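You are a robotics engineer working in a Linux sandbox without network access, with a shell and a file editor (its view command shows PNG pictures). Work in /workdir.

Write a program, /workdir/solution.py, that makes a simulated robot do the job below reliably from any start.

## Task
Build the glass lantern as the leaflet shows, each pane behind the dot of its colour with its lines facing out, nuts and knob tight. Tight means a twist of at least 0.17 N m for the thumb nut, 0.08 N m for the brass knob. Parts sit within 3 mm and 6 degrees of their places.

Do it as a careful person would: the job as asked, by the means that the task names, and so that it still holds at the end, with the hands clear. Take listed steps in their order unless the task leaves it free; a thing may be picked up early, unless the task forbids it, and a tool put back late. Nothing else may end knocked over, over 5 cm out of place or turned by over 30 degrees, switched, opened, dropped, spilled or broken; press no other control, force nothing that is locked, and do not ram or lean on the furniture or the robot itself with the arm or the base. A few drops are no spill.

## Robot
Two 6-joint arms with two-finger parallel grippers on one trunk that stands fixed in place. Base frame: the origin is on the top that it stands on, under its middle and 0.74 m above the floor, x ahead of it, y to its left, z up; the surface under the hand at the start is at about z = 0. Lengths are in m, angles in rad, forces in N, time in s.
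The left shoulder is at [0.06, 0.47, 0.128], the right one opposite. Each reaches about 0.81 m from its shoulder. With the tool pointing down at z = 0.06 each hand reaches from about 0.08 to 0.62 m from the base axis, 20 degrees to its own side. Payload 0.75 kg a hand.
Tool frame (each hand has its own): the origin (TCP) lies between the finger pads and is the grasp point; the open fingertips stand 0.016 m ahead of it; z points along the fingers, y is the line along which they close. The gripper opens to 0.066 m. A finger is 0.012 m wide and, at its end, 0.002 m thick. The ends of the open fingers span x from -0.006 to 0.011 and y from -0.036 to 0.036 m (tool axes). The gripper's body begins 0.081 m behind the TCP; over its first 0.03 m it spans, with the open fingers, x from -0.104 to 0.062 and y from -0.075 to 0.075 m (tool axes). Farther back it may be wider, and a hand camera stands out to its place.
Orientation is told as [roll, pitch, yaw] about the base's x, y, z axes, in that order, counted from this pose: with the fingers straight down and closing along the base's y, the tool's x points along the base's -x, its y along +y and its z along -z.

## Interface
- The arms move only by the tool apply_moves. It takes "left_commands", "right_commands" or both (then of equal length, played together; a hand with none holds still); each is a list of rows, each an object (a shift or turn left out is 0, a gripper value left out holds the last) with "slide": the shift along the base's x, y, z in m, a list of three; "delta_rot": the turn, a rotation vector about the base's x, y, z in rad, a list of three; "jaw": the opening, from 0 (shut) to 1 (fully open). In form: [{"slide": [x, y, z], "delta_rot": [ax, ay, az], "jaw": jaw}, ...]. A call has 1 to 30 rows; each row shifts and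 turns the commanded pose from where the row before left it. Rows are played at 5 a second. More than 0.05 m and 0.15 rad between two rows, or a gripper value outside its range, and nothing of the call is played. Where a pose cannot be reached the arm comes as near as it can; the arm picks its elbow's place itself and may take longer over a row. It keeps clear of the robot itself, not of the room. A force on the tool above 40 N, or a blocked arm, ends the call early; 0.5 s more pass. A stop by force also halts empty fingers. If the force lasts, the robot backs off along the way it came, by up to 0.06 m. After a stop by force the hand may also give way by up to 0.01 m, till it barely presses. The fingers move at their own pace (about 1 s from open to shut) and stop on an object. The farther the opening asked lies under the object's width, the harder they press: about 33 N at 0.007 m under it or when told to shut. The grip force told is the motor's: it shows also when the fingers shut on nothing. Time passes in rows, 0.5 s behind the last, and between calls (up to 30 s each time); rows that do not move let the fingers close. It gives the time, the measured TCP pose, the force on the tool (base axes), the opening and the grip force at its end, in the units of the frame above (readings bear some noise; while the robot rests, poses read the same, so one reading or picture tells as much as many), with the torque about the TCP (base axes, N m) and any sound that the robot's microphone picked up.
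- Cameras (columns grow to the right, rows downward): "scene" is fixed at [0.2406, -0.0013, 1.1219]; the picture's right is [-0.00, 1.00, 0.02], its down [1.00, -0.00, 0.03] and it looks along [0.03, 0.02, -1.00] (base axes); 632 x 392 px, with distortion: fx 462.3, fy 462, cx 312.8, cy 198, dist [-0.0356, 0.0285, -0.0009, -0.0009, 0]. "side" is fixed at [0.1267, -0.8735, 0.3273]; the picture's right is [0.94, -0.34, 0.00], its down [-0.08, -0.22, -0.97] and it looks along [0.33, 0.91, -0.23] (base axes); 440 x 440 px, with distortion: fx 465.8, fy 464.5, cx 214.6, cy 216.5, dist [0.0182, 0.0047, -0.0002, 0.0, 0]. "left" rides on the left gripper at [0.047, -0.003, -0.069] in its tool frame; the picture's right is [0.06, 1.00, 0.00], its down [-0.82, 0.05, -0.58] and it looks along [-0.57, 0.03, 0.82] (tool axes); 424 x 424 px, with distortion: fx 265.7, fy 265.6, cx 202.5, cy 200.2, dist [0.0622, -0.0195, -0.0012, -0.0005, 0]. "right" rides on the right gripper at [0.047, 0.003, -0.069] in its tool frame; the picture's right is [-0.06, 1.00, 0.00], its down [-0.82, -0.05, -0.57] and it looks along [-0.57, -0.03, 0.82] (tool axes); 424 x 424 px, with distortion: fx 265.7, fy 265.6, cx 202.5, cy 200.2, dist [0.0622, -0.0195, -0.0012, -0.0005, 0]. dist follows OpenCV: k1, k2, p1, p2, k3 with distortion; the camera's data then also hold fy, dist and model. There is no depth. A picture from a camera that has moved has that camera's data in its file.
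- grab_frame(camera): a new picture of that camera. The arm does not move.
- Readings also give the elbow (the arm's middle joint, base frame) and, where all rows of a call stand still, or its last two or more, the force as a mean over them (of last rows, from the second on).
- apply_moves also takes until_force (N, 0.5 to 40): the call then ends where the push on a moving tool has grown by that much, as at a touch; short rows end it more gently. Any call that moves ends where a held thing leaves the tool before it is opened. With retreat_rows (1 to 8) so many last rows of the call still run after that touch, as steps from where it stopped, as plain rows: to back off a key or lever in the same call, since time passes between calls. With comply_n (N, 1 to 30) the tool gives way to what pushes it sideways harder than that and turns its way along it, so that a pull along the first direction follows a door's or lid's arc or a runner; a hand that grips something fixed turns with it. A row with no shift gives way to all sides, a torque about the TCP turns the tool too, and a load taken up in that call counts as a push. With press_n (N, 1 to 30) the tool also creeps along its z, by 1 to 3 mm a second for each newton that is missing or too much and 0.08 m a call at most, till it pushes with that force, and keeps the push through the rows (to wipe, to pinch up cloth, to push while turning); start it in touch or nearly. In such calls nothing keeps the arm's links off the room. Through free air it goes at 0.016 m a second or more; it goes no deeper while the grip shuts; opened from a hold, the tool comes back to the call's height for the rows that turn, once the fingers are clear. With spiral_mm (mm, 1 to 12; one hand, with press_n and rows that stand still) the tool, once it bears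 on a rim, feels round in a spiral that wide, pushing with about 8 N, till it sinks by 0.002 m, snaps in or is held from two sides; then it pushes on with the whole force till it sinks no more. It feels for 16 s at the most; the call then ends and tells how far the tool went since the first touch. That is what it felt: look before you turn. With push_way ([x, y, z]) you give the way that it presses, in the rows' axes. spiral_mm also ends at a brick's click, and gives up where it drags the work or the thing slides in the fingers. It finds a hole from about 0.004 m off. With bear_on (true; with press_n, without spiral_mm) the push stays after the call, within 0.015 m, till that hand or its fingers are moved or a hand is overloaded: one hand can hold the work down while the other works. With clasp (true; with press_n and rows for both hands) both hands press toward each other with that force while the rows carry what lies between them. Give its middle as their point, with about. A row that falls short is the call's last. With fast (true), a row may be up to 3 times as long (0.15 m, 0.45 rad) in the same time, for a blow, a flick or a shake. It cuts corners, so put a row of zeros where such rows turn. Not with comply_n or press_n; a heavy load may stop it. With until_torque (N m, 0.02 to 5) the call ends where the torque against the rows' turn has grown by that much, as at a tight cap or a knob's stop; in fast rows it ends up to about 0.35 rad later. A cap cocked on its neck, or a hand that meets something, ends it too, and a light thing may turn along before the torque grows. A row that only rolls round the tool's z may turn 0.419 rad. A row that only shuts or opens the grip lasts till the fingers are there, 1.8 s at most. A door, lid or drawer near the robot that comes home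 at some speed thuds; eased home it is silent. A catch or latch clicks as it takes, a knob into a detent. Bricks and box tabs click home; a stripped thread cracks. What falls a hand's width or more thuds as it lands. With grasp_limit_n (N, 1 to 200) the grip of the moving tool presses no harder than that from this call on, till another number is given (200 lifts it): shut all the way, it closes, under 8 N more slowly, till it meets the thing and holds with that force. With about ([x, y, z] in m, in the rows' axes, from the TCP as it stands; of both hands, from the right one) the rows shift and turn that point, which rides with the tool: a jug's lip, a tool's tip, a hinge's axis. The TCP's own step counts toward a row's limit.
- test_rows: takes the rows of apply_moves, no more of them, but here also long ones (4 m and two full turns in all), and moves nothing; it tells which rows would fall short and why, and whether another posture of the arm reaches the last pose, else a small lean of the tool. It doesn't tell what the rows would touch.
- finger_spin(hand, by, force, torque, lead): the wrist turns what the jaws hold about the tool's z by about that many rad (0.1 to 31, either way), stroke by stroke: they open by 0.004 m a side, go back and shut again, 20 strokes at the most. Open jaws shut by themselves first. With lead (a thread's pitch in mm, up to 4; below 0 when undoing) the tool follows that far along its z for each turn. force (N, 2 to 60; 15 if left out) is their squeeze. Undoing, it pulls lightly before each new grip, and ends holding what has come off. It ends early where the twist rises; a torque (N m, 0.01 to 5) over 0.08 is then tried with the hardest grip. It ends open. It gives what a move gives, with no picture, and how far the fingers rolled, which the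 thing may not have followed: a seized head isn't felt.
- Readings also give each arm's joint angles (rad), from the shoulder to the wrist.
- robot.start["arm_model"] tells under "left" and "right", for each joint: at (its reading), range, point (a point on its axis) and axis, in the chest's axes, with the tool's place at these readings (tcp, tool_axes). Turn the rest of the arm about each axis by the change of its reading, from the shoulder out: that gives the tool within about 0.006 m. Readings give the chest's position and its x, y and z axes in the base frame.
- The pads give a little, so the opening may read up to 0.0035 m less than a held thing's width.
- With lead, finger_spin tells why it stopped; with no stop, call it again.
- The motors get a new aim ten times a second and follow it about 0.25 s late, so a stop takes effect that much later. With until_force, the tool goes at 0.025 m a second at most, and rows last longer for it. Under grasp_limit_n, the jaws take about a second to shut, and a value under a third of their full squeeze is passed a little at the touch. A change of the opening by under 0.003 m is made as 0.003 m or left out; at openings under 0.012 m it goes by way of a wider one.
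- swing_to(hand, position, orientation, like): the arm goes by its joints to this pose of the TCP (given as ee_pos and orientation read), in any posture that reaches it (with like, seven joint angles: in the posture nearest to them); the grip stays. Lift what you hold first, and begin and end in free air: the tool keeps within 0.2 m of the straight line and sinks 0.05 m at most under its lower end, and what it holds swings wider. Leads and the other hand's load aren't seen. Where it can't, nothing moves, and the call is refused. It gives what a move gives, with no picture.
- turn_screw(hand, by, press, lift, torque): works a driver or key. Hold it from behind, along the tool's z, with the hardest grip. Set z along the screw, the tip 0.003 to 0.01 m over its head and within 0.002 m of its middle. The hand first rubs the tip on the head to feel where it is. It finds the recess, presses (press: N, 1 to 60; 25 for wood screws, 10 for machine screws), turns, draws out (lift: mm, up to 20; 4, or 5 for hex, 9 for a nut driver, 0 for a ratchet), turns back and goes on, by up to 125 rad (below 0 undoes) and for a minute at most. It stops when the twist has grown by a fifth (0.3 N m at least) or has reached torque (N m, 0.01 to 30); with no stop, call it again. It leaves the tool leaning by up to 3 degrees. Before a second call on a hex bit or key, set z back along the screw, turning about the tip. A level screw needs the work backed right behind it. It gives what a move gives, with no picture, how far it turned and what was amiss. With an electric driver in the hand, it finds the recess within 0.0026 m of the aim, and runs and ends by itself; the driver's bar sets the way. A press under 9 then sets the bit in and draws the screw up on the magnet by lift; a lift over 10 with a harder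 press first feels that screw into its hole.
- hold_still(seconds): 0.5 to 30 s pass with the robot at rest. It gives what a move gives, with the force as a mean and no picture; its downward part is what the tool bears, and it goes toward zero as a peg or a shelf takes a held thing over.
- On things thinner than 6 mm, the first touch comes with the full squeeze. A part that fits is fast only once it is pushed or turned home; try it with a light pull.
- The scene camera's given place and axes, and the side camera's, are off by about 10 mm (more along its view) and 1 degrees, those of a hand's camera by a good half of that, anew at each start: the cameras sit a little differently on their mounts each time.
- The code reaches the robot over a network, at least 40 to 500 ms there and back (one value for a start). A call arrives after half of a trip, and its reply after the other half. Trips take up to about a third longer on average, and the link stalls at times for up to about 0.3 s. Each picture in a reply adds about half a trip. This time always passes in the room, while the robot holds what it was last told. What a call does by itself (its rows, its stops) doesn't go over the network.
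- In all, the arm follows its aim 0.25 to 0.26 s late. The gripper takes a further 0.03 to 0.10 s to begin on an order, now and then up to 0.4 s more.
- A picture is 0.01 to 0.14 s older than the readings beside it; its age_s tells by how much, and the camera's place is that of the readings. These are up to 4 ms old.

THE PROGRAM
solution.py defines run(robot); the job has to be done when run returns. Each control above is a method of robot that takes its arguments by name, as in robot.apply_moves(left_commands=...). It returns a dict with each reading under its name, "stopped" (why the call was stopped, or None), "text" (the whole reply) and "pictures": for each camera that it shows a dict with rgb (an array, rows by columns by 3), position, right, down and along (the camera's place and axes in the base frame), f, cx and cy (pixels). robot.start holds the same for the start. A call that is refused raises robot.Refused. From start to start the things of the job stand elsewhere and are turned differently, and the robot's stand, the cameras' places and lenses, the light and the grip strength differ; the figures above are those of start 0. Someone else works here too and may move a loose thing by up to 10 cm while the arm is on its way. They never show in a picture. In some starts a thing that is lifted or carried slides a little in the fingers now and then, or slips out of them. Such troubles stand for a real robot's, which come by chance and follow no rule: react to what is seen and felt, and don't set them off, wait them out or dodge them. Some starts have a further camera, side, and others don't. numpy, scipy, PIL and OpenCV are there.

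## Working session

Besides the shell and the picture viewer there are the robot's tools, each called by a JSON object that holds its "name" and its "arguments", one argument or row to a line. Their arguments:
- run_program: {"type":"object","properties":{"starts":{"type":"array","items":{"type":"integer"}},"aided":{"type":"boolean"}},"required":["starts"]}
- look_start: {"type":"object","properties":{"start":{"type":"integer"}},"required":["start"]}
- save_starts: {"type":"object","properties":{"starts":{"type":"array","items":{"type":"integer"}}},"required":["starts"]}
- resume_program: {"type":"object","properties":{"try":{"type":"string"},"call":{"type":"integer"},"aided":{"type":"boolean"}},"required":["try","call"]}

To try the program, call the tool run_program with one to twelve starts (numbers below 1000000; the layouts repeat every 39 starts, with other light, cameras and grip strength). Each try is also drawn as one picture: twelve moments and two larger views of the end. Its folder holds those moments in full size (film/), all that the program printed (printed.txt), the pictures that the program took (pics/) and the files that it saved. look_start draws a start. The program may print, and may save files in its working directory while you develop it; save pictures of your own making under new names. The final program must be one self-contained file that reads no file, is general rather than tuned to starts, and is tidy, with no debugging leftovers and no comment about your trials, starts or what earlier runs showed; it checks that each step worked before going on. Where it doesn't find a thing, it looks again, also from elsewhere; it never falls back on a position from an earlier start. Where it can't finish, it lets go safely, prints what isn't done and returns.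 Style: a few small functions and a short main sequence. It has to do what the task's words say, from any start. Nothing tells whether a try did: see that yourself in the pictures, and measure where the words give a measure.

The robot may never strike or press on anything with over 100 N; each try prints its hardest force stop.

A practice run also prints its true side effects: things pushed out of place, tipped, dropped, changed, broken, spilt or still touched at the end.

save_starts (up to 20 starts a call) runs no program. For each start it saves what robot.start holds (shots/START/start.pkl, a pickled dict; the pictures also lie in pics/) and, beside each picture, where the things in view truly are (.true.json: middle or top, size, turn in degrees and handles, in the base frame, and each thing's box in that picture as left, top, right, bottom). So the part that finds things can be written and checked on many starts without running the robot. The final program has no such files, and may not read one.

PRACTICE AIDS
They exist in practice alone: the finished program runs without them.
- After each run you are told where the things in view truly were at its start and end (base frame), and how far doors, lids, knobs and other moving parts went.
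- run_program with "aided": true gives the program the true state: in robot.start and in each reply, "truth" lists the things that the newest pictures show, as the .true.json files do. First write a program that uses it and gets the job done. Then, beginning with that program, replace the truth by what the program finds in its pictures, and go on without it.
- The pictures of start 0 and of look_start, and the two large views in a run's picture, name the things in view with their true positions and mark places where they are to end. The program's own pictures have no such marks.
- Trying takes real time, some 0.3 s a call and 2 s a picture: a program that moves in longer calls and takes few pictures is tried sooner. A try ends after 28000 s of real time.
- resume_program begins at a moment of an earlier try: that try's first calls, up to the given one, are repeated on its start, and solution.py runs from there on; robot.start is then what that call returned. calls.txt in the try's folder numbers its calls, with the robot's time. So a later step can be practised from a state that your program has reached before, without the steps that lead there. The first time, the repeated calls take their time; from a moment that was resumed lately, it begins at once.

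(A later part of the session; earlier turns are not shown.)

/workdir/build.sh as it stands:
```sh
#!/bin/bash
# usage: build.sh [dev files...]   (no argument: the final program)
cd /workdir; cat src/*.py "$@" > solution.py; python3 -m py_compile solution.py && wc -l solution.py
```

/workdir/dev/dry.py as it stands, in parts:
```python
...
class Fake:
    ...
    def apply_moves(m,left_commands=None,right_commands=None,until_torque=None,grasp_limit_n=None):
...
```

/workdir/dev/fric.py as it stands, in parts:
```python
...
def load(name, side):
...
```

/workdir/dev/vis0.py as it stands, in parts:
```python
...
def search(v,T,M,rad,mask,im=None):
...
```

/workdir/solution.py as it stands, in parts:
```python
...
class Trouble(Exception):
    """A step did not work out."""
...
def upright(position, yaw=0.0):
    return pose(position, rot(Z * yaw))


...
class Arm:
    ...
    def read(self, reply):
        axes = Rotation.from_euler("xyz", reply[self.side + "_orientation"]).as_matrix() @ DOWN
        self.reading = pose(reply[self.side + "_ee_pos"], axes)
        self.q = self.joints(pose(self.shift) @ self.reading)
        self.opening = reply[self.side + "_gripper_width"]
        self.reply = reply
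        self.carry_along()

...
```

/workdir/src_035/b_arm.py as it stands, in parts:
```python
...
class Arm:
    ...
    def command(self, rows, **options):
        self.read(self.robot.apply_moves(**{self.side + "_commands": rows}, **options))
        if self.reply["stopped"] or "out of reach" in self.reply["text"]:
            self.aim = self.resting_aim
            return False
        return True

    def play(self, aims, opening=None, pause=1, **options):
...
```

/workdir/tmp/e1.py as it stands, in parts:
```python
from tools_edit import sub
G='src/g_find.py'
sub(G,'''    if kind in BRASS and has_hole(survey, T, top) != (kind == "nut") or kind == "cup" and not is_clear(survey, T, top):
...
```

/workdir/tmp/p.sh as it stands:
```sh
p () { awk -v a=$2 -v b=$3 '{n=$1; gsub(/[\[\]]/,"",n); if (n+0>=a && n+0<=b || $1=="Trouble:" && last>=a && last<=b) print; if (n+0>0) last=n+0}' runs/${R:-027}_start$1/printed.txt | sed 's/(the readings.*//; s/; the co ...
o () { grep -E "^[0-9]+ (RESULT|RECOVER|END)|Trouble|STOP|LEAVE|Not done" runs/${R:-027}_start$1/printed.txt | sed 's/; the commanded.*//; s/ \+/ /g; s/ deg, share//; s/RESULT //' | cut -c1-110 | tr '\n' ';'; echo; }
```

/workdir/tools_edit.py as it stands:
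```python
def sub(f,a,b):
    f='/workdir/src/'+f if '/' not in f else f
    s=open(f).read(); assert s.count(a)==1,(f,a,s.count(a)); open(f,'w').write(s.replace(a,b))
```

```bash
cd /workdir
for s in 160 122 123 126 133 134 137 145 154; do echo "== $s"; grep -E "TIGHT True" runs/035_start$s/printed.txt | sed 's/ \+/ /g' | cut -c1-150; done
cat > tmp/a.py <<'E'
import pickle,re,collections
for s in (160,122,123,126,133,134,137,145,154):
    G=pickle.load(open(f'runs/035_start{s}/log.pkl','rb'))
    out=[]
    for n,name,kw,q in G['replies']:
        for l in q['text'].split('\n'):
            if re.search('sound|heard|thud|crack|click',l): out.append((n,l[:80]))
    print(s,out[:12],len(out), 'time',G['replies'][-1][3].get('time'))
E
./py tmp/a.py
```

```text
== 160
 1070 TIGHT True push 0 did 0.66/5.54 moved 0.4 0.2 0.1 w 22.2 M 11 20 27 36 45
 1237 TIGHT True push 0 did 5.37/5.50 moved -2.1 -0.1 -0.8 w 22.2 M 8 5 9 6 9 5 9 3 8 9 4 7 8 10 8 7 5 3 6 6 2 6 3 8 7 19 32 37
 1459 TIGHT True push 0 did 3.17/5.51 moved -0.3 -0.6 -0.5 w 22.2 M 5 2 6 8 7 14 5 11 9 9 8 11 5 11 13 25 35 46
 1663 TIGHT True push 11 did 1.38/5.14 moved 1.4 0.4 -0.7 w 23.5 M 6 4 5 0 14 15 16 18 27
== 122
 1063 TIGHT True push 0 did 3.07/3.28 moved -1.3 -0.9 -0.3 w 22.1 M 3 6 4 5 4 6 8 4 -1 5 11 6 10 13 22 27 39
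 1235 TIGHT True push 0 did 5.07/5.50 moved 1.0 -0.3 -0.6 w 22.1 M 6 4 2 7 5 6 7 3 6 5 1 9 6 5 11 2 3 6 8 5 2 7 10 16 19 22 37
 1447 TIGHT True push 0 did 0.47/5.46 moved 0.1 -0.1 -0.0 w 22.4 M 14 21 28 42
 1648 TIGHT True push 11 did 1.88/5.15 moved 0.5 -0.4 -2.9 w 23.9 M 7 9 6 8 4 8 4 11 17 26
== 123
 1025 TIGHT True push 0 did 1.07/4.83 moved -0.2 0.3 0.0 w 22.4 M 7 6 12 19 24 31 41
 1219 TIGHT True push 0 did 0.57/5.49 moved -0.4 0.5 -0.0 w 22.0 M 9 18 25 40
 1396 TIGHT True push 0 did 0.38/5.51 moved -0.1 -0.3 0.1 w 22.0 M 18 24 39
 1603 TIGHT True push 11 did 1.88/5.16 moved -0.4 -0.4 -0.9 w 23.9 M 4 5 3 5 5 5 5 15 18 16 31
== 126
 1020 TIGHT True push 0 did 2.88/3.16 moved 0.6 1.6 -0.1 w 23.7 M 5 0 8 4 4 4 5 5 4 6 12 20 26 30 36 35 29
 1210 TIGHT True push 0 did 4.58/4.83 moved 0.0 0.2 -0.5 w 22.6 M 7 3 8 9 8 4 8 8 9 7 -1 2 6 5 3 6 -1 2 6 4 11 26 31 37
 1408 TIGHT True push 0 did 4.27/4.83 moved 0.8 0.3 -0.6 w 22.6 M 9 8 9 6 3 7 6 5 6 9 8 5 6 7 5 7 0 8 6 14 23 29 41
 1630 TIGHT True push 10 did 2.08/5.13 moved -1.4 -2.0 -2.8 w 24.1 M 8 8 -1 1 -2 4 8 7 9 20 24
== 133
 1076 TIGHT True push 0 did 0.87/4.78 moved -0.2 0.1 -0.0 w 22.5 M 0 10 16 18 27 38
 1291 TIGHT True push 0 did 4.57/4.81 moved -0.7 0.6 -0.4 w 22.5 M 3 4 5 1 3 10 10 4 10 8 4 7 9 2 7 8 7 3 6 7 13 15 18 35 41
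 1442 TIGHT True push 0 did 3.29/4.81 moved 2.8 1.9 0.4 w 23.2 M 3 3 2 7 5 1 1 4 2 2 3 4 10 21 34 34 33 32 17
 1649 TIGHT True push 10 did 2.07/5.16 moved 1.0 0.4 -5.4 w 22.5 M 7 8 7 7 8 10 7 14 12 14 18 37
== 134
 1050 TIGHT True push 0 did 0.66/4.80 moved -0.0 0.4 -0.1 w 22.3 M 6 13 24 31 43
 1240 TIGHT True push 0 did 0.36/4.85 moved -0.4 0.1 0.2 w 22.3 M 26 36 49
 1479 TIGHT True push 0 did 0.87/4.85 moved 0.1 -0.5 -0.1 w 22.3 M 10 8 10 33 44
 1710 TIGHT True push 11 did 1.78/5.17 moved -0.4 -0.8 -0.4 w 23.8 M 3 4 6 6 3 -1 11 15 22 29
== 137
 1140 TIGHT True push 0 did 0.67/5.51 moved 0.4 -0.3 -0.0 w 22.0 M 10 18 29 32 44
 1368 TIGHT True push 0 did 0.57/5.53 moved 0.4 -0.3 0.1 w 22.3 M 7 23 30 41
 1570 TIGHT True push 0 did 0.67/5.52 moved 0.4 0.0 0.2 w 22.3 M 10 15 24 34 43
 1795 TIGHT True push 11 did 1.97/5.18 moved -0.2 0.1 -1.2 w 23.8 M 3 1 8 9 7 6 7 10 18 17 29
== 145
 1092 TIGHT True push 0 did 2.26/5.56 moved 0.8 -1.5 -0.0 w 22.6 M 8 9 5 5 9 5 6 7 13 21 25 27 28 49
 1265 TIGHT True push 0 did 1.16/4.78 moved -0.1 -0.0 -0.2 w 22.4 M 7 3 12 17 19 28 36 43
 1468 TIGHT True push 0 did 3.08/5.56 moved 0.3 0.2 -0.4 w 22.4 M 11 3 5 7 7 5 9 4 5 5 3 6 10 15 25 31 38
 1677 TIGHT True push 11 did 1.78/5.13 moved 1.1 0.5 -2.1 w 23.6 M 8 3 7 7 7 10 18 14 18 22 28
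== 154
 964 TIGHT True push 0 did 0.47/5.53 moved 0.2 -0.1 -0.1 w 22.2 M 16 16 29 37
 1100 TIGHT True push 0 did 5.36/5.51 moved 0.3 -0.1 -0.7 w 22.5 M 9 9 9 9 6 6 7 4 1 4 5 4 7 7 8 4 8 7 4 7 6 5 4 8 12 34 35 42
 1302 TIGHT True push 0 did 0.57/4.83 moved 0.7 -0.6 0.0 w 22.2 M 7 20 24 38
 1516 TIGHT True push 11 did 1.98/5.16 moved 0.3 -0.7 -3.4 w 23.7 M 2 7 5 5 4 8 11 20 23 22 23 11
160 [(827, 'heard: thud')] 1 time 2846.9
122 [] 0 time 2975.9
123 [] 0 time 3169.7
126 [] 0 time 2984.5
133 [] 0 time 3318.2
134 [] 0 time 3362.5
137 [] 0 time 3085.1
145 [] 0 time 2914.2
154 [] 0 time 2916.0
```

View /workdir/runs/035_start126/film.png

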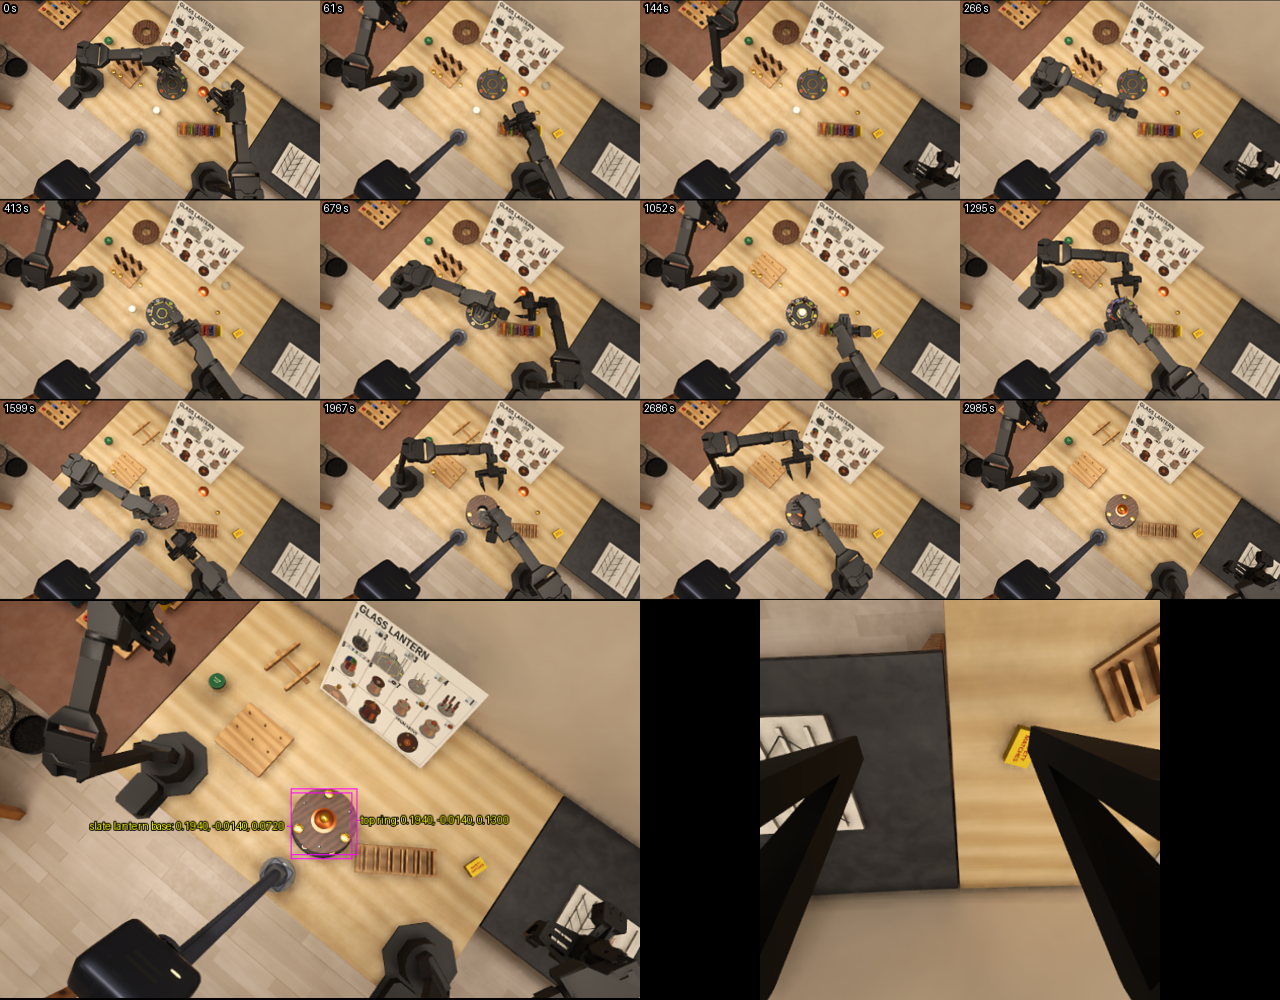

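```bash
cd /workdir; cp -r src src_036; ./build.sh; python3 -m pyflakes solution.py 2>&1 | head; grep -nE "open\(|pickle|truth|print\(|import |DEV|TODO" solution.py; awk '{ if (length>135) c++ } END {print c+0, "long lines"}' solution.py
python3 - <<'E'
import ast,re
src=open('solution.py').read(); t=ast.parse(src)
names=set()
for n in ast.walk(t):
    if isinstance(n,(ast.FunctionDef,ast.ClassDef)): names.add(n.name)
for n in t.body:
    if isinstance(n,ast.Assign):
        for x in ast.walk(n.targets[0]):
            if isinstance(x,ast.Name): names.add(x.id)
    if isinstance(n,(ast.Import,ast.ImportFrom)): names|={a.asname or a.name for a in n.names}
print('unused:',[n for n in names if len(re.findall(r'\b'+n+r'\b',src))<2])
print('longest:',sorted([(n.end_lineno-n.lineno+1,n.name) for n in ast.walk(t) if isinstance(n,ast.FunctionDef)])[-5:])
E
```

```text
2121 solution.py
python3.13: No module named pyflakes
5:import collections
6:import copy
7:import functools
8:import itertools
10:import cv2
11:import numpy as np
12:from numpy.linalg import inv, norm
13:from scipy import ndimage
14:from scipy.optimize import least_squares, linear_sum_assignment
15:from scipy.spatial import ConvexHull
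16:from scipy.spatial.transform import Rotation
2095:            print("Trouble:", trouble)
2117:        print("Not done:", ", ".join(undone))
2121:        print("Not done: the hands are not parked")
1 long lines
unused: []
longest: [(23, 'route'), (25, 'lower'), (26, 'study_base'), (27, 'pull_base'), (29, 'fetch')]
```

```bash
cd /workdir; grep -l Traceback runs/0[23]*/printed.txt | tr '\n' ' '; echo; grep -hE "^[A-Za-z_.]*(Error|Refused|error)" runs/0[23]*/printed.txt | cut -c1-160 | sort | uniq -c; awk 'length>135' solution.py
```

```text
runs/023_start22/printed.txt runs/023_start24/printed.txt runs/023_start7/printed.txt runs/024_start2/printed.txt runs/024_start25/printed.txt runs/024_start4/printed.txt runs/024_start7/printed.txt 
    starts = [upright([*T[:2, 3], level], yaw) @ rest for level, yaw, rest in itertools.product(levels, np.arange(16) * np.pi / 8, toppled)]
```

```bash
cd /workdir; cat > tmp/e.py <<'E'
from tools_edit import sub
sub('src/b_arm.py', '''        self.read(self.robot.apply_moves(**{self.side + "_commands": rows}, **options))
''', '''        try:
            self.read(self.robot.apply_moves(**{self.side + "_commands": rows}, **options))
        except self.robot.Refused as refusal:
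            self.aim = self.resting_aim
            raise Trouble(refusal) from refusal
''')
sub('src/g_find.py', '''    starts = [upright([*T[:2, 3], level], yaw) @ rest for level, yaw, rest in itertools.product(levels, np.arange(16) * np.pi / 8, toppled)]
''', '''    starts = [upright([*T[:2, 3], level], yaw) @ rest
              for level, yaw, rest in itertools.product(levels, np.arange(16) * np.pi / 8, toppled)]
''')
E
./py tmp/e.py; ./build.sh; rm -rf src_036; cp -r src src_036; cp solution.py final_036.py; grep -c DEV solution.py; tail -18 solution.py
```

```text
2126 solution.py
0
            put_away(bench, arm)
        park(bench, arm)


def run(robot):
    bench, undone = Bench(robot), ["everything"]
    try:
        persist(bench, place_base)
        undone = [seat.name for seat in seats_of(bench.dots)]
        for seat in seats_of(bench.dots):
            persist(bench, install, seat)
            undone.remove(seat.name)
    except Trouble:
        print("Not done:", ", ".join(undone))
    try:
        persist(bench, withdraw)
    except Trouble:
        print("Not done: the hands are not parked")
```

{"name": "run_program", "arguments": {
  "starts": [200,201,202,203,204,205,206,207,208,209]
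}}

```text
start 200: the program ran to its end; ended at 1346 s after 623 calls; force stops 2, the hardest at 46 N; side effects: none; picture: runs/036_start200/film.png
truly, at the start (base frame, m): slate lantern base middle [0.2, 0.03, 0.072], turned -97.0 degrees; grooved post middle [0.25, 0.338, 0.067], turned 10.0 degrees; grooved post middle [0.261, 0.274, 0.067], turned 10.0 degrees; grooved post middle [0.272, 0.21, 0.067], turned 10.0 degrees; grooved post middle [0.309, 0.348, 0.067], turned 10.0 degrees; grooved post middle [0.32, 0.284, 0.067], turned 10.0 degrees; grooved post middle [0.331, 0.22, 0.067], turned 10.0 degrees; red pane middle [0.29, -0.295, 0.062], turned -180.0 degrees; orange pane middle [0.29, -0.175, 0.062], turned -180.0 degrees; yellow pane middle [0.29, -0.375, 0.062], turned -180.0 degrees; green pane middle [0.29, -0.215, 0.062], turned -180.0 degrees; blue pane middle [0.29, -0.335, 0.062], turned -180.0 degrees; purple pane middle [0.29, -0.255, 0.062], turned -180.0 degrees; glass candle cup middle [0.357, -0.066, 0.016], turned 75.0 degrees; votive candle middle [0.179, -0.119, 0.025], turned -13.0 degrees; top ring middle [0.577, 0.315, 0.02], turned -81.0 degrees
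truly, at the end (base frame, m): slate lantern base middle [0.192, -0.026, 0.072], turned -99.0 degrees; grooved post middle [0.25, 0.338, 0.067], turned 10.0 degrees; grooved post middle [0.261, 0.274, 0.067], turned 10.0 degrees; grooved post middle [0.272, 0.21, 0.067], turned 10.0 degrees; grooved post middle [0.309, 0.348, 0.067], turned 10.0 degrees; grooved post middle [0.32, 0.284, 0.067], turned 10.0 degrees; grooved post middle [0.331, 0.22, 0.067], turned 10.0 degrees; red pane middle [0.29, -0.295, 0.062], turned -180.0 degrees; orange pane middle [0.29, -0.175, 0.062], turned -180.0 degrees; yellow pane middle [0.29, -0.375, 0.062], turned -180.0 degrees; green pane middle [0.29, -0.215, 0.062], turned -180.0 degrees; blue pane middle [0.29, -0.335, 0.062], turned -180.0 degrees; purple pane middle [0.29, -0.255, 0.062], turned -180.0 degrees; glass candle cup middle [0.202, -0.063, 0.04], turned -176.0 degrees; votive candle middle [0.12, -0.187, 0.025], turned 19.0 degrees; top ring middle [0.577, 0.315, 0.02], turned -81.0 degrees
Trouble: stopped in row 10 (right hand): the held thing left the tool; the commanded pose is now the measured one
Trouble: the fingers missed the cup
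Trouble: the fingers missed the cup
Trouble: the fingers missed the cup
Trouble: the fingers missed the cup
Trouble: the fingers missed the cup
Trouble: the fingers missed the cup
Trouble: the fingers missed the cup
Not done: cup, candle, post 1, post 2, post 3, post 4, post 5, post 6, blue pane, purple pane, red pane, orange pane, yellow pane, green pane, top ring, thumb nut 1, thumb nut 2, thumb nut 3, cap, knob

start 201: the program ran to its end; ended at 3441 s after 1960 calls; force stops 8, the hardest at 40 N; side effects: lantern post is still touched; picture: runs/036_start201/film.png
truly, at the start (base frame, m): slate lantern base middle [0.414, 0.032, 0.072], turned -7.0 degrees; grooved post middle [0.308, 0.339, 0.067], turned -5.0 degrees; grooved post middle [0.302, 0.274, 0.067], turned -5.0 degrees; grooved post middle [0.296, 0.209, 0.067], turned -5.0 degrees; grooved post middle [0.368, 0.333, 0.067], turned -5.0 degrees; grooved post middle [0.361, 0.268, 0.067], turned -5.0 degrees; grooved post middle [0.355, 0.204, 0.067], turned -5.0 degrees; red pane middle [0.221, -0.311, 0.062], turned -162.0 degrees; orange pane middle [0.185, -0.197, 0.062], turned -162.0 degrees; yellow pane middle [0.246, -0.387, 0.062], turned -162.0 degrees; green pane middle [0.197, -0.235, 0.062], turned -162.0 degrees; blue pane middle [0.234, -0.349, 0.062], turned -162.0 degrees; purple pane middle [0.209, -0.273, 0.062], turned -162.0 degrees; glass candle cup middle [0.238, 0.064, 0.016], turned 9.0 degrees; votive candle middle [0.242, -0.088, 0.025], turned -114.0 degrees; top ring middle [0.531, 0.374, 0.02], turned -83.0 degrees
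truly, at the end (base frame, m): slate lantern base middle [0.221, -0.024, 0.072], turned 35.0 degrees; grooved post middle [0.367, 0.086, 0.074], turned -90.0 degrees; grooved post middle [0.161, -0.066, 0.073], turned -145.0 degrees; grooved post middle [0.215, 0.047, 0.073], turned 95.0 degrees; grooved post middle [0.286, -0.055, 0.078], turned 32.0 degrees; grooved post middle [0.226, -0.096, 0.073], turned -84.0 degrees; grooved post middle [0.155, 0.006, 0.073], turned 156.0 degrees; red pane middle [0.221, -0.311, 0.062], turned -162.0 degrees; orange pane middle [0.185, -0.197, 0.062], turned -162.0 degrees; yellow pane middle [0.246, -0.387, 0.062], turned -162.0 degrees; green pane middle [0.197, -0.235, 0.062], turned -162.0 degrees; blue pane middle [0.234, -0.349, 0.062], turned -162.0 degrees; purple pane middle [0.209, -0.273, 0.062], turned -162.0 degrees; glass candle cup middle [0.221, -0.024, 0.036], turned 16.0 degrees; votive candle middle [0.22, -0.024, 0.05], turned -111.0 degrees; top ring middle [0.531, 0.374, 0.02], turned -83.0 degrees
Trouble: the post 5 sticks
Trouble: the post 5 sticks
Trouble: the post 5 does not go in
Trouble: the post 5 does not go in
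Trouble: the post is no longer as it was seen
Trouble: the post is no longer as it was seen
Trouble: the post 5 does not go in
Trouble: the post 5 does not go in
Not done: post 5, post 6, yellow pane, green pane, blue pane, purple pane, red pane, orange pane, top ring, thumb nut 1, thumb nut 2, thumb nut 3, cap, knob
Trouble: stopped in row 6 (left hand): the force on the tool passed its limit at 40 N (the readings are from after the stop); the commanded pose is now the measured one
Trouble: stopped in row 6 (left hand): the force on the tool passed its limit at 40 N (the readings are from after the stop); the commanded pose is now the measured one
Trouble: stopped in row 6 (left hand): the force on the tool passed its limit at 40 N (the readings are from after the stop); the commanded pose is now the measured one
Trouble: stopped in row 6 (left hand): the force on the tool passed its limit at 40 N (the readings are from after the stop); the commanded pose is now the measured one
Trouble: stopped in row 6 (left hand): the force on the tool passed its limit at 40 N (the readings are from after the stop); the commanded pose is now the measured one
Trouble: stopped in row 5 (left hand): the force on the tool passed its limit at 40 N (the readings are from after the stop); the commanded pose is now the measured one
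Trouble: stopped in row 5 (left hand): the force on the tool passed its limit at 40 N (the readings are from after the stop); the commanded pose is now the measured one
Trouble: stopped in row 5 (left hand): the force on the tool passed its limit at 40 N (the readings are from after the stop); the commanded pose is now the measured one
Not done: the hands are not parked

start 202: the program ran to its end; ended at 3022 s after 1653 calls; force stops 0; side effects: none; picture: runs/036_start202/film.png
truly, at the start (base frame, m): slate lantern base middle [0.198, -0.024, 0.072], turned -84.0 degrees; grooved post middle [0.219, 0.276, 0.067], turned 29.0 degrees; grooved post middle [0.25, 0.219, 0.067], turned 29.0 degrees; grooved post middle [0.281, 0.162, 0.067], turned 29.0 degrees; grooved post middle [0.272, 0.305, 0.067], turned 29.0 degrees; grooved post middle [0.303, 0.248, 0.067], turned 29.0 degrees; grooved post middle [0.334, 0.191, 0.067], turned 29.0 degrees; red pane middle [0.211, -0.326, 0.062], turned -166.0 degrees; orange pane middle [0.181, -0.21, 0.062], turned -166.0 degrees; yellow pane middle [0.23, -0.404, 0.062], turned -166.0 degrees; green pane middle [0.191, -0.248, 0.062], turned -166.0 degrees; blue pane middle [0.221, -0.365, 0.062], turned -166.0 degrees; purple pane middle [0.201, -0.287, 0.062], turned -166.0 degrees; glass candle cup middle [0.432, 0.037, 0.016], turned 122.0 degrees; votive candle middle [0.599, -0.449, 0.025], turned -63.0 degrees; top ring middle [0.558, 0.256, 0.02], turned -96.0 degrees
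truly, at the end (base frame, m): slate lantern base middle [0.198, -0.023, 0.072], turned -84.0 degrees; grooved post middle [0.205, -0.095, 0.073], turned -85.0 degrees; grooved post middle [0.14, -0.066, 0.073], turned -142.0 degrees; grooved post middle [0.191, 0.048, 0.073], turned 94.0 degrees; grooved post middle [0.263, -0.053, 0.073], turned -25.0 degrees; grooved post middle [0.257, 0.018, 0.073], turned 36.0 degrees; grooved post middle [0.132, 0.007, 0.073], turned 155.0 degrees; red pane middle [0.136, -0.028, 0.075], turned -85.0 degrees; orange pane middle [0.172, -0.08, 0.075], turned -25.0 degrees; yellow pane middle [0.234, -0.075, 0.075], turned 35.0 degrees; green pane middle [0.26, -0.018, 0.075], turned 96.0 degrees; blue pane middle [0.224, 0.033, 0.075], turned 156.0 degrees; purple pane middle [0.162, 0.027, 0.075], turned -144.0 degrees; glass candle cup middle [0.199, -0.023, 0.036], turned 84.0 degrees; votive candle middle [0.198, -0.022, 0.05], turned -87.0 degrees; top ring middle [0.197, -0.024, 0.13], turned -84.0 degrees
Trouble: the cap is no longer as it was seen

start 203: the program ran to its end; ended at 3425 s after 1801 calls; force stops 0; side effects: none; picture: runs/036_start203/film.png
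truly, at the start (base frame, m): slate lantern base middle [0.314, 0.033, 0.072], turned 83.0 degrees; grooved post middle [0.255, 0.354, 0.067], turned 0.0 degrees; grooved post middle [0.254, 0.289, 0.067], turned 0.0 degrees; grooved post middle [0.254, 0.224, 0.067], turned 0.0 degrees; grooved post middle [0.315, 0.354, 0.067], turned 0.0 degrees; grooved post middle [0.314, 0.289, 0.067], turned 0.0 degrees; grooved post middle [0.314, 0.224, 0.067], turned 0.0 degrees; red pane middle [0.157, -0.279, 0.062], turned -170.0 degrees; orange pane middle [0.136, -0.16, 0.062], turned -170.0 degrees; yellow pane middle [0.17, -0.357, 0.062], turned -170.0 degrees; green pane middle [0.143, -0.2, 0.062], turned -170.0 degrees; blue pane middle [0.163, -0.318, 0.062], turned -170.0 degrees; purple pane middle [0.15, -0.239, 0.062], turned -170.0 degrees; glass candle cup middle [0.383, -0.133, 0.016], turned 158.0 degrees; votive candle middle [0.441, -0.373, 0.025], turned 33.0 degrees; top ring middle [0.541, 0.38, 0.02], turned -111.0 degrees
truly, at the end (base frame, m): slate lantern base middle [0.207, -0.023, 0.072], turned 104.0 degrees; grooved post middle [0.189, 0.046, 0.073], turned 101.0 degrees; grooved post middle [0.155, -0.074, 0.073], turned -136.0 degrees; grooved post middle [0.137, -0.004, 0.073], turned 164.0 degrees; grooved post middle [0.258, 0.026, 0.073], turned 44.0 degrees; grooved post middle [0.276, -0.043, 0.073], turned -16.0 degrees; grooved post middle [0.225, -0.093, 0.073], turned -75.0 degrees; red pane middle [0.266, -0.008, 0.075], turned 104.0 degrees; orange pane middle [0.224, 0.036, 0.075], turned 165.0 degrees; yellow pane middle [0.163, 0.021, 0.075], turned -135.0 degrees; green pane middle [0.146, -0.038, 0.075], turned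 -75.0 degrees; blue pane middle [0.191, -0.084, 0.075], turned -16.0 degrees; purple pane middle [0.25, -0.068, 0.075], turned 44.0 degrees; glass candle cup middle [0.206, -0.025, 0.036], turned 151.0 degrees; votive candle middle [0.207, -0.024, 0.05], turned 105.0 degrees; top ring middle [0.207, -0.024, 0.13], turned 164.0 degrees
Trouble: the cup is no longer as it was seen
Trouble: stopped in row 5 (right hand): the held thing left the tool; the commanded pose is now the measured one

start 204: the program ran to its end; ended at 2897 s after 1674 calls; force stops 0; side effects: none; picture: runs/036_start204/film.png
truly, at the start (base frame, m): slate lantern base middle [0.376, 0.042, 0.072], turned -110.0 degrees; grooved post middle [0.276, 0.39, 0.067], turned -2.0 degrees; grooved post middle [0.274, 0.325, 0.067], turned -2.0 degrees; grooved post middle [0.272, 0.26, 0.067], turned -2.0 degrees; grooved post middle [0.336, 0.388, 0.067], turned -2.0 degrees; grooved post middle [0.334, 0.323, 0.067], turned -2.0 degrees; grooved post middle [0.332, 0.258, 0.067], turned -2.0 degrees; red pane middle [0.259, -0.266, 0.062], turned -146.0 degrees; orange pane middle [0.191, -0.167, 0.062], turned -146.0 degrees; yellow pane middle [0.304, -0.332, 0.062], turned -146.0 degrees; green pane middle [0.214, -0.2, 0.062], turned -146.0 degrees; blue pane middle [0.281, -0.299, 0.062], turned -146.0 degrees; purple pane middle [0.236, -0.233, 0.062], turned -146.0 degrees; glass candle cup middle [0.58, -0.225, 0.016], turned 72.0 degrees; votive candle middle [0.185, 0.017, 0.025], turned -47.0 degrees; top ring middle [0.554, 0.394, 0.02], turned -100.0 degrees
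truly, at the end (base frame, m): slate lantern base middle [0.196, -0.019, 0.072], turned -94.0 degrees; grooved post middle [0.255, -0.06, 0.073], turned -35.0 degrees; grooved post middle [0.132, -0.051, 0.073], turned -154.0 degrees; grooved post middle [0.202, 0.052, 0.073], turned 85.0 degrees; grooved post middle [0.261, 0.012, 0.073], turned 27.0 degrees; grooved post middle [0.19, -0.091, 0.073], turned -95.0 degrees; grooved post middle [0.136, 0.021, 0.073], turned 145.0 degrees; red pane middle [0.134, -0.016, 0.075], turned -93.0 degrees; orange pane middle [0.161, -0.071, 0.075], turned -34.0 degrees; yellow pane middle [0.222, -0.076, 0.075], turned 25.0 degrees; green pane middle [0.258, -0.025, 0.075], turned 85.0 degrees; blue pane middle [0.231, 0.032, 0.075], turned 145.0 degrees; purple pane middle [0.17, 0.037, 0.075], turned -154.0 degrees; glass candle cup middle [0.196, -0.02, 0.036], turned 53.0 degrees; votive candle middle [0.197, -0.021, 0.05], turned -22.0 degrees; top ring middle [0.196, -0.02, 0.13], turned -154.0 degrees

start 205: the program ran to its end; ended at 2845 s after 1676 calls; force stops 0; side effects: none; picture: runs/036_start205/film.png
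truly, at the start (base frame, m): slate lantern base middle [0.231, 0.03, 0.072], turned 78.0 degrees; grooved post middle [0.27, 0.364, 0.067], turned -9.0 degrees; grooved post middle [0.26, 0.3, 0.067], turned -9.0 degrees; grooved post middle [0.25, 0.236, 0.067], turned -9.0 degrees; grooved post middle [0.33, 0.355, 0.067], turned -9.0 degrees; grooved post middle [0.319, 0.291, 0.067], turned -9.0 degrees; grooved post middle [0.309, 0.227, 0.067], turned -9.0 degrees; red pane middle [0.232, -0.26, 0.062], turned 180.0 degrees; orange pane middle [0.232, -0.14, 0.062], turned 180.0 degrees; yellow pane middle [0.232, -0.34, 0.062], turned 180.0 degrees; green pane middle [0.232, -0.18, 0.062], turned 180.0 degrees; blue pane middle [0.232, -0.3, 0.062], turned 180.0 degrees; purple pane middle [0.232, -0.22, 0.062], turned 180.0 degrees; glass candle cup middle [0.341, -0.148, 0.016], turned -37.0 degrees; votive candle middle [0.124, -0.182, 0.025], turned -177.0 degrees; top ring middle [0.541, 0.369, 0.02], turned -105.0 degrees
truly, at the end (base frame, m): slate lantern base middle [0.202, -0.021, 0.072], turned 60.0 degrees; grooved post middle [0.273, -0.021, 0.073], turned 0.0 degrees; grooved post middle [0.166, -0.084, 0.073], turned -119.0 degrees; grooved post middle [0.165, 0.04, 0.073], turned 122.0 degrees; grooved post middle [0.237, 0.041, 0.073], turned 62.0 degrees; grooved post middle [0.237, -0.084, 0.073], turned -63.0 degrees; grooved post middle [0.13, -0.022, 0.073], turned -177.0 degrees; red pane middle [0.255, -0.053, 0.075], turned 60.0 degrees; orange pane middle [0.255, 0.011, 0.075], turned 119.0 degrees; yellow pane middle [0.202, 0.04, 0.075], turned -180.0 degrees; green pane middle [0.148, 0.008, 0.075], turned -120.0 degrees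; blue pane middle [0.149, -0.053, 0.075], turned -60.0 degrees; purple pane middle [0.202, -0.083, 0.075], turned 1.0 degrees; glass candle cup middle [0.201, -0.022, 0.036], turned -68.0 degrees; votive candle middle [0.202, -0.021, 0.05], turned 169.0 degrees; top ring middle [0.202, -0.02, 0.13], turned -180.0 degrees

start 206: the program ran to its end; ended at 3420 s after 1803 calls; force stops 0; side effects: none; picture: runs/036_start206/film.png
truly, at the start (base frame, m): slate lantern base middle [0.248, -0.01, 0.072], turned 172.0 degrees; grooved post middle [0.277, 0.352, 0.067], turned 10.0 degrees; grooved post middle [0.288, 0.288, 0.067], turned 10.0 degrees; grooved post middle [0.298, 0.224, 0.067], turned 10.0 degrees; grooved post middle [0.336, 0.362, 0.067], turned 10.0 degrees; grooved post middle [0.347, 0.298, 0.067], turned 10.0 degrees; grooved post middle [0.358, 0.234, 0.067], turned 10.0 degrees; red pane middle [0.27, -0.319, 0.062], turned 175.0 degrees; orange pane middle [0.28, -0.2, 0.062], turned 175.0 degrees; yellow pane middle [0.263, -0.399, 0.062], turned 175.0 degrees; green pane middle [0.277, -0.24, 0.062], turned 175.0 degrees; blue pane middle [0.267, -0.359, 0.062], turned 175.0 degrees; purple pane middle [0.273, -0.279, 0.062], turned 175.0 degrees; glass candle cup middle [0.384, -0.194, 0.016], turned 52.0 degrees; votive candle middle [0.498, -0.36, 0.025], turned -174.0 degrees; top ring middle [0.559, 0.367, 0.02], turned -80.0 degrees
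truly, at the end (base frame, m): slate lantern base middle [0.228, -0.034, 0.072], turned 173.0 degrees; grooved post middle [0.3, -0.044, 0.073], turned -6.0 degrees; grooved post middle [0.185, -0.092, 0.073], turned -123.0 degrees; grooved post middle [0.2, 0.032, 0.073], turned 113.0 degrees; grooved post middle [0.272, 0.023, 0.073], turned 52.0 degrees; grooved post middle [0.256, -0.101, 0.073], turned -71.0 degrees; grooved post middle [0.157, -0.026, 0.073], turned 172.0 degrees; red pane middle [0.237, 0.027, 0.075], turned 173.0 degrees; orange pane middle [0.179, 0.004, 0.075], turned -127.0 degrees; yellow pane middle [0.171, -0.058, 0.075], turned -67.0 degrees; green pane middle [0.221, -0.096, 0.075], turned -7.0 degrees; blue pane middle [0.278, -0.073, 0.075], turned 53.0 degrees; purple pane middle [0.285, -0.01, 0.075], turned 112.0 degrees; glass candle cup middle [0.229, -0.034, 0.036], turned 2.0 degrees; votive candle middle [0.229, -0.033, 0.05], turned -117.0 degrees; top ring middle [0.228, -0.034, 0.13], turned -127.0 degrees
Trouble: stopped in row 6 (left hand): the held thing left the tool; the commanded pose is now the measured one
Trouble: stopped in row 6 (left hand): the held thing left the tool; the commanded pose is now the measured one

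start 207: the program ran to its end; ended at 2897 s after 1670 calls; force stops 0; side effects: none; picture: runs/036_start207/film.png
truly, at the start (base frame, m): slate lantern base middle [0.324, 0.041, 0.072], turned 177.0 degrees; grooved post middle [0.245, 0.386, 0.067], turned -3.0 degrees; grooved post middle [0.241, 0.321, 0.067], turned -3.0 degrees; grooved post middle [0.237, 0.256, 0.067], turned -3.0 degrees; grooved post middle [0.305, 0.383, 0.067], turned -3.0 degrees; grooved post middle [0.301, 0.318, 0.067], turned -3.0 degrees; grooved post middle [0.297, 0.253, 0.067], turned -3.0 degrees; red pane middle [0.225, -0.264, 0.062], turned -169.0 degrees; orange pane middle [0.201, -0.147, 0.062], turned -169.0 degrees; yellow pane middle [0.241, -0.343, 0.062], turned -169.0 degrees; green pane middle [0.209, -0.186, 0.062], turned -169.0 degrees; blue pane middle [0.233, -0.304, 0.062], turned -169.0 degrees; purple pane middle [0.217, -0.225, 0.062], turned -169.0 degrees; glass candle cup middle [0.334, -0.122, 0.016], turned 99.0 degrees; votive candle middle [0.407, -0.327, 0.025], turned -157.0 degrees; top ring middle [0.525, 0.412, 0.02], turned -64.0 degrees
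truly, at the end (base frame, m): slate lantern base middle [0.197, 0.006, 0.072], turned -158.0 degrees; grooved post middle [0.208, 0.077, 0.073], turned 82.0 degrees; grooved post middle [0.13, -0.021, 0.073], turned -157.0 degrees; grooved post middle [0.188, -0.065, 0.073], turned -96.0 degrees; grooved post middle [0.264, 0.033, 0.073], turned 21.0 degrees; grooved post middle [0.14, 0.05, 0.073], turned 141.0 degrees; grooved post middle [0.254, -0.038, 0.073], turned -38.0 degrees; red pane middle [0.175, 0.064, 0.075], turned -158.0 degrees; orange pane middle [0.135, 0.014, 0.075], turned -98.0 degrees; yellow pane middle [0.158, -0.042, 0.075], turned -38.0 degrees; green pane middle [0.221, -0.05, 0.075], turned 22.0 degrees; blue pane middle [0.259, -0.002, 0.075], turned 82.0 degrees; purple pane middle [0.237, 0.054, 0.075], turned 142.0 degrees; glass candle cup middle [0.197, 0.006, 0.036], turned 61.0 degrees; votive candle middle [0.197, 0.005, 0.05], turned -104.0 degrees; top ring middle [0.197, 0.006, 0.13], turned -98.0 degrees
Trouble: the nut has slipped from the fingers

start 208: the program ran to its end; ended at 3026 s after 1602 calls; force stops 0; side effects: none; picture: runs/036_start208/film.png
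truly, at the start (base frame, m): slate lantern base middle [0.369, 0.011, 0.072], turned 121.0 degrees; grooved post middle [0.218, 0.333, 0.067], turned 7.0 degrees; grooved post middle [0.226, 0.268, 0.067], turned 7.0 degrees; grooved post middle [0.234, 0.204, 0.067], turned 7.0 degrees; grooved post middle [0.278, 0.34, 0.067], turned 7.0 degrees; grooved post middle [0.286, 0.276, 0.067], turned 7.0 degrees; grooved post middle [0.294, 0.211, 0.067], turned 7.0 degrees; red pane middle [0.29, -0.295, 0.062], turned -180.0 degrees; orange pane middle [0.29, -0.175, 0.062], turned -180.0 degrees; yellow pane middle [0.29, -0.375, 0.062], turned -180.0 degrees; green pane middle [0.29, -0.215, 0.062], turned -180.0 degrees; blue pane middle [0.29, -0.335, 0.062], turned -180.0 degrees; purple pane middle [0.29, -0.255, 0.062], turned -180.0 degrees; glass candle cup middle [0.472, -0.212, 0.016], turned -5.0 degrees; votive candle middle [0.287, -0.442, 0.025], turned 122.0 degrees; top ring middle [0.517, 0.379, 0.02], turned -93.0 degrees
truly, at the end (base frame, m): slate lantern base middle [0.222, -0.033, 0.072], turned 139.0 degrees; grooved post middle [0.276, -0.081, 0.073], turned -41.0 degrees; grooved post middle [0.153, -0.056, 0.073], turned -162.0 degrees; grooved post middle [0.236, 0.037, 0.073], turned 78.0 degrees; grooved post middle [0.29, -0.01, 0.073], turned 19.0 degrees; grooved post middle [0.207, -0.103, 0.073], turned -102.0 degrees; grooved post middle [0.168, 0.015, 0.073], turned 138.0 degrees; red pane middle [0.263, 0.012, 0.075], turned 139.0 degrees; orange pane middle [0.201, 0.025, 0.075], turned -161.0 degrees; yellow pane middle [0.16, -0.02, 0.075], turned -101.0 degrees; green pane middle [0.18, -0.079, 0.075], turned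 -41.0 degrees; blue pane middle [0.24, -0.092, 0.075], turned 18.0 degrees; purple pane middle [0.284, -0.046, 0.075], turned 78.0 degrees; glass candle cup middle [0.222, -0.033, 0.036], turned 43.0 degrees; top ring middle [0.221, -0.033, 0.13], turned -161.0 degrees; copper cowl middle [0.221, -0.031, 0.149], turned -111.0 degrees

start 209: the program ran to its end; ended at 3491 s after 1798 calls; force stops 0; side effects: none; picture: runs/036_start209/film.png
truly, at the start (base frame, m): slate lantern base middle [0.346, -0.004, 0.072], turned -6.0 degrees; grooved post middle [0.22, 0.348, 0.067], turned 15.0 degrees; grooved post middle [0.237, 0.286, 0.067], turned 15.0 degrees; grooved post middle [0.254, 0.223, 0.067], turned 15.0 degrees; grooved post middle [0.277, 0.364, 0.067], turned 15.0 degrees; grooved post middle [0.295, 0.302, 0.067], turned 15.0 degrees; grooved post middle [0.312, 0.239, 0.067], turned 15.0 degrees; red pane middle [0.215, -0.289, 0.062], turned 147.0 degrees; orange pane middle [0.281, -0.188, 0.062], turned 147.0 degrees; yellow pane middle [0.171, -0.356, 0.062], turned 147.0 degrees; green pane middle [0.259, -0.222, 0.062], turned 147.0 degrees; blue pane middle [0.193, -0.322, 0.062], turned 147.0 degrees; purple pane middle [0.237, -0.255, 0.062], turned 147.0 degrees; glass candle cup middle [0.44, -0.239, 0.016], turned -151.0 degrees; votive candle middle [0.147, -0.063, 0.025], turned -155.0 degrees; top ring middle [0.615, 0.315, 0.02], turned -92.0 degrees
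truly, at the end (base frame, m): slate lantern base middle [0.223, -0.044, 0.072], turned -19.0 degrees; grooved post middle [0.209, 0.026, 0.073], turned 101.0 degrees; grooved post middle [0.169, -0.091, 0.073], turned -140.0 degrees; grooved post middle [0.237, -0.114, 0.073], turned -78.0 degrees; grooved post middle [0.277, 0.004, 0.073], turned 43.0 degrees; grooved post middle [0.155, -0.02, 0.073], turned 161.0 degrees; grooved post middle [0.291, -0.067, 0.073], turned -20.0 degrees; red pane middle [0.202, -0.102, 0.075], turned -19.0 degrees; orange pane middle [0.263, -0.091, 0.075], turned 41.0 degrees; yellow pane middle [0.285, -0.032, 0.075], turned 101.0 degrees; green pane middle [0.242, 0.015, 0.075], turned 161.0 degrees; blue pane middle [0.182, 0.003, 0.075], turned -140.0 degrees; purple pane middle [0.162, -0.054, 0.075], turned -79.0 degrees; glass candle cup middle [0.223, -0.043, 0.036], turned -140.0 degrees; votive candle middle [0.225, -0.043, 0.05], turned -173.0 degrees; top ring middle [0.223, -0.044, 0.13], turned -139.0 degrees
```

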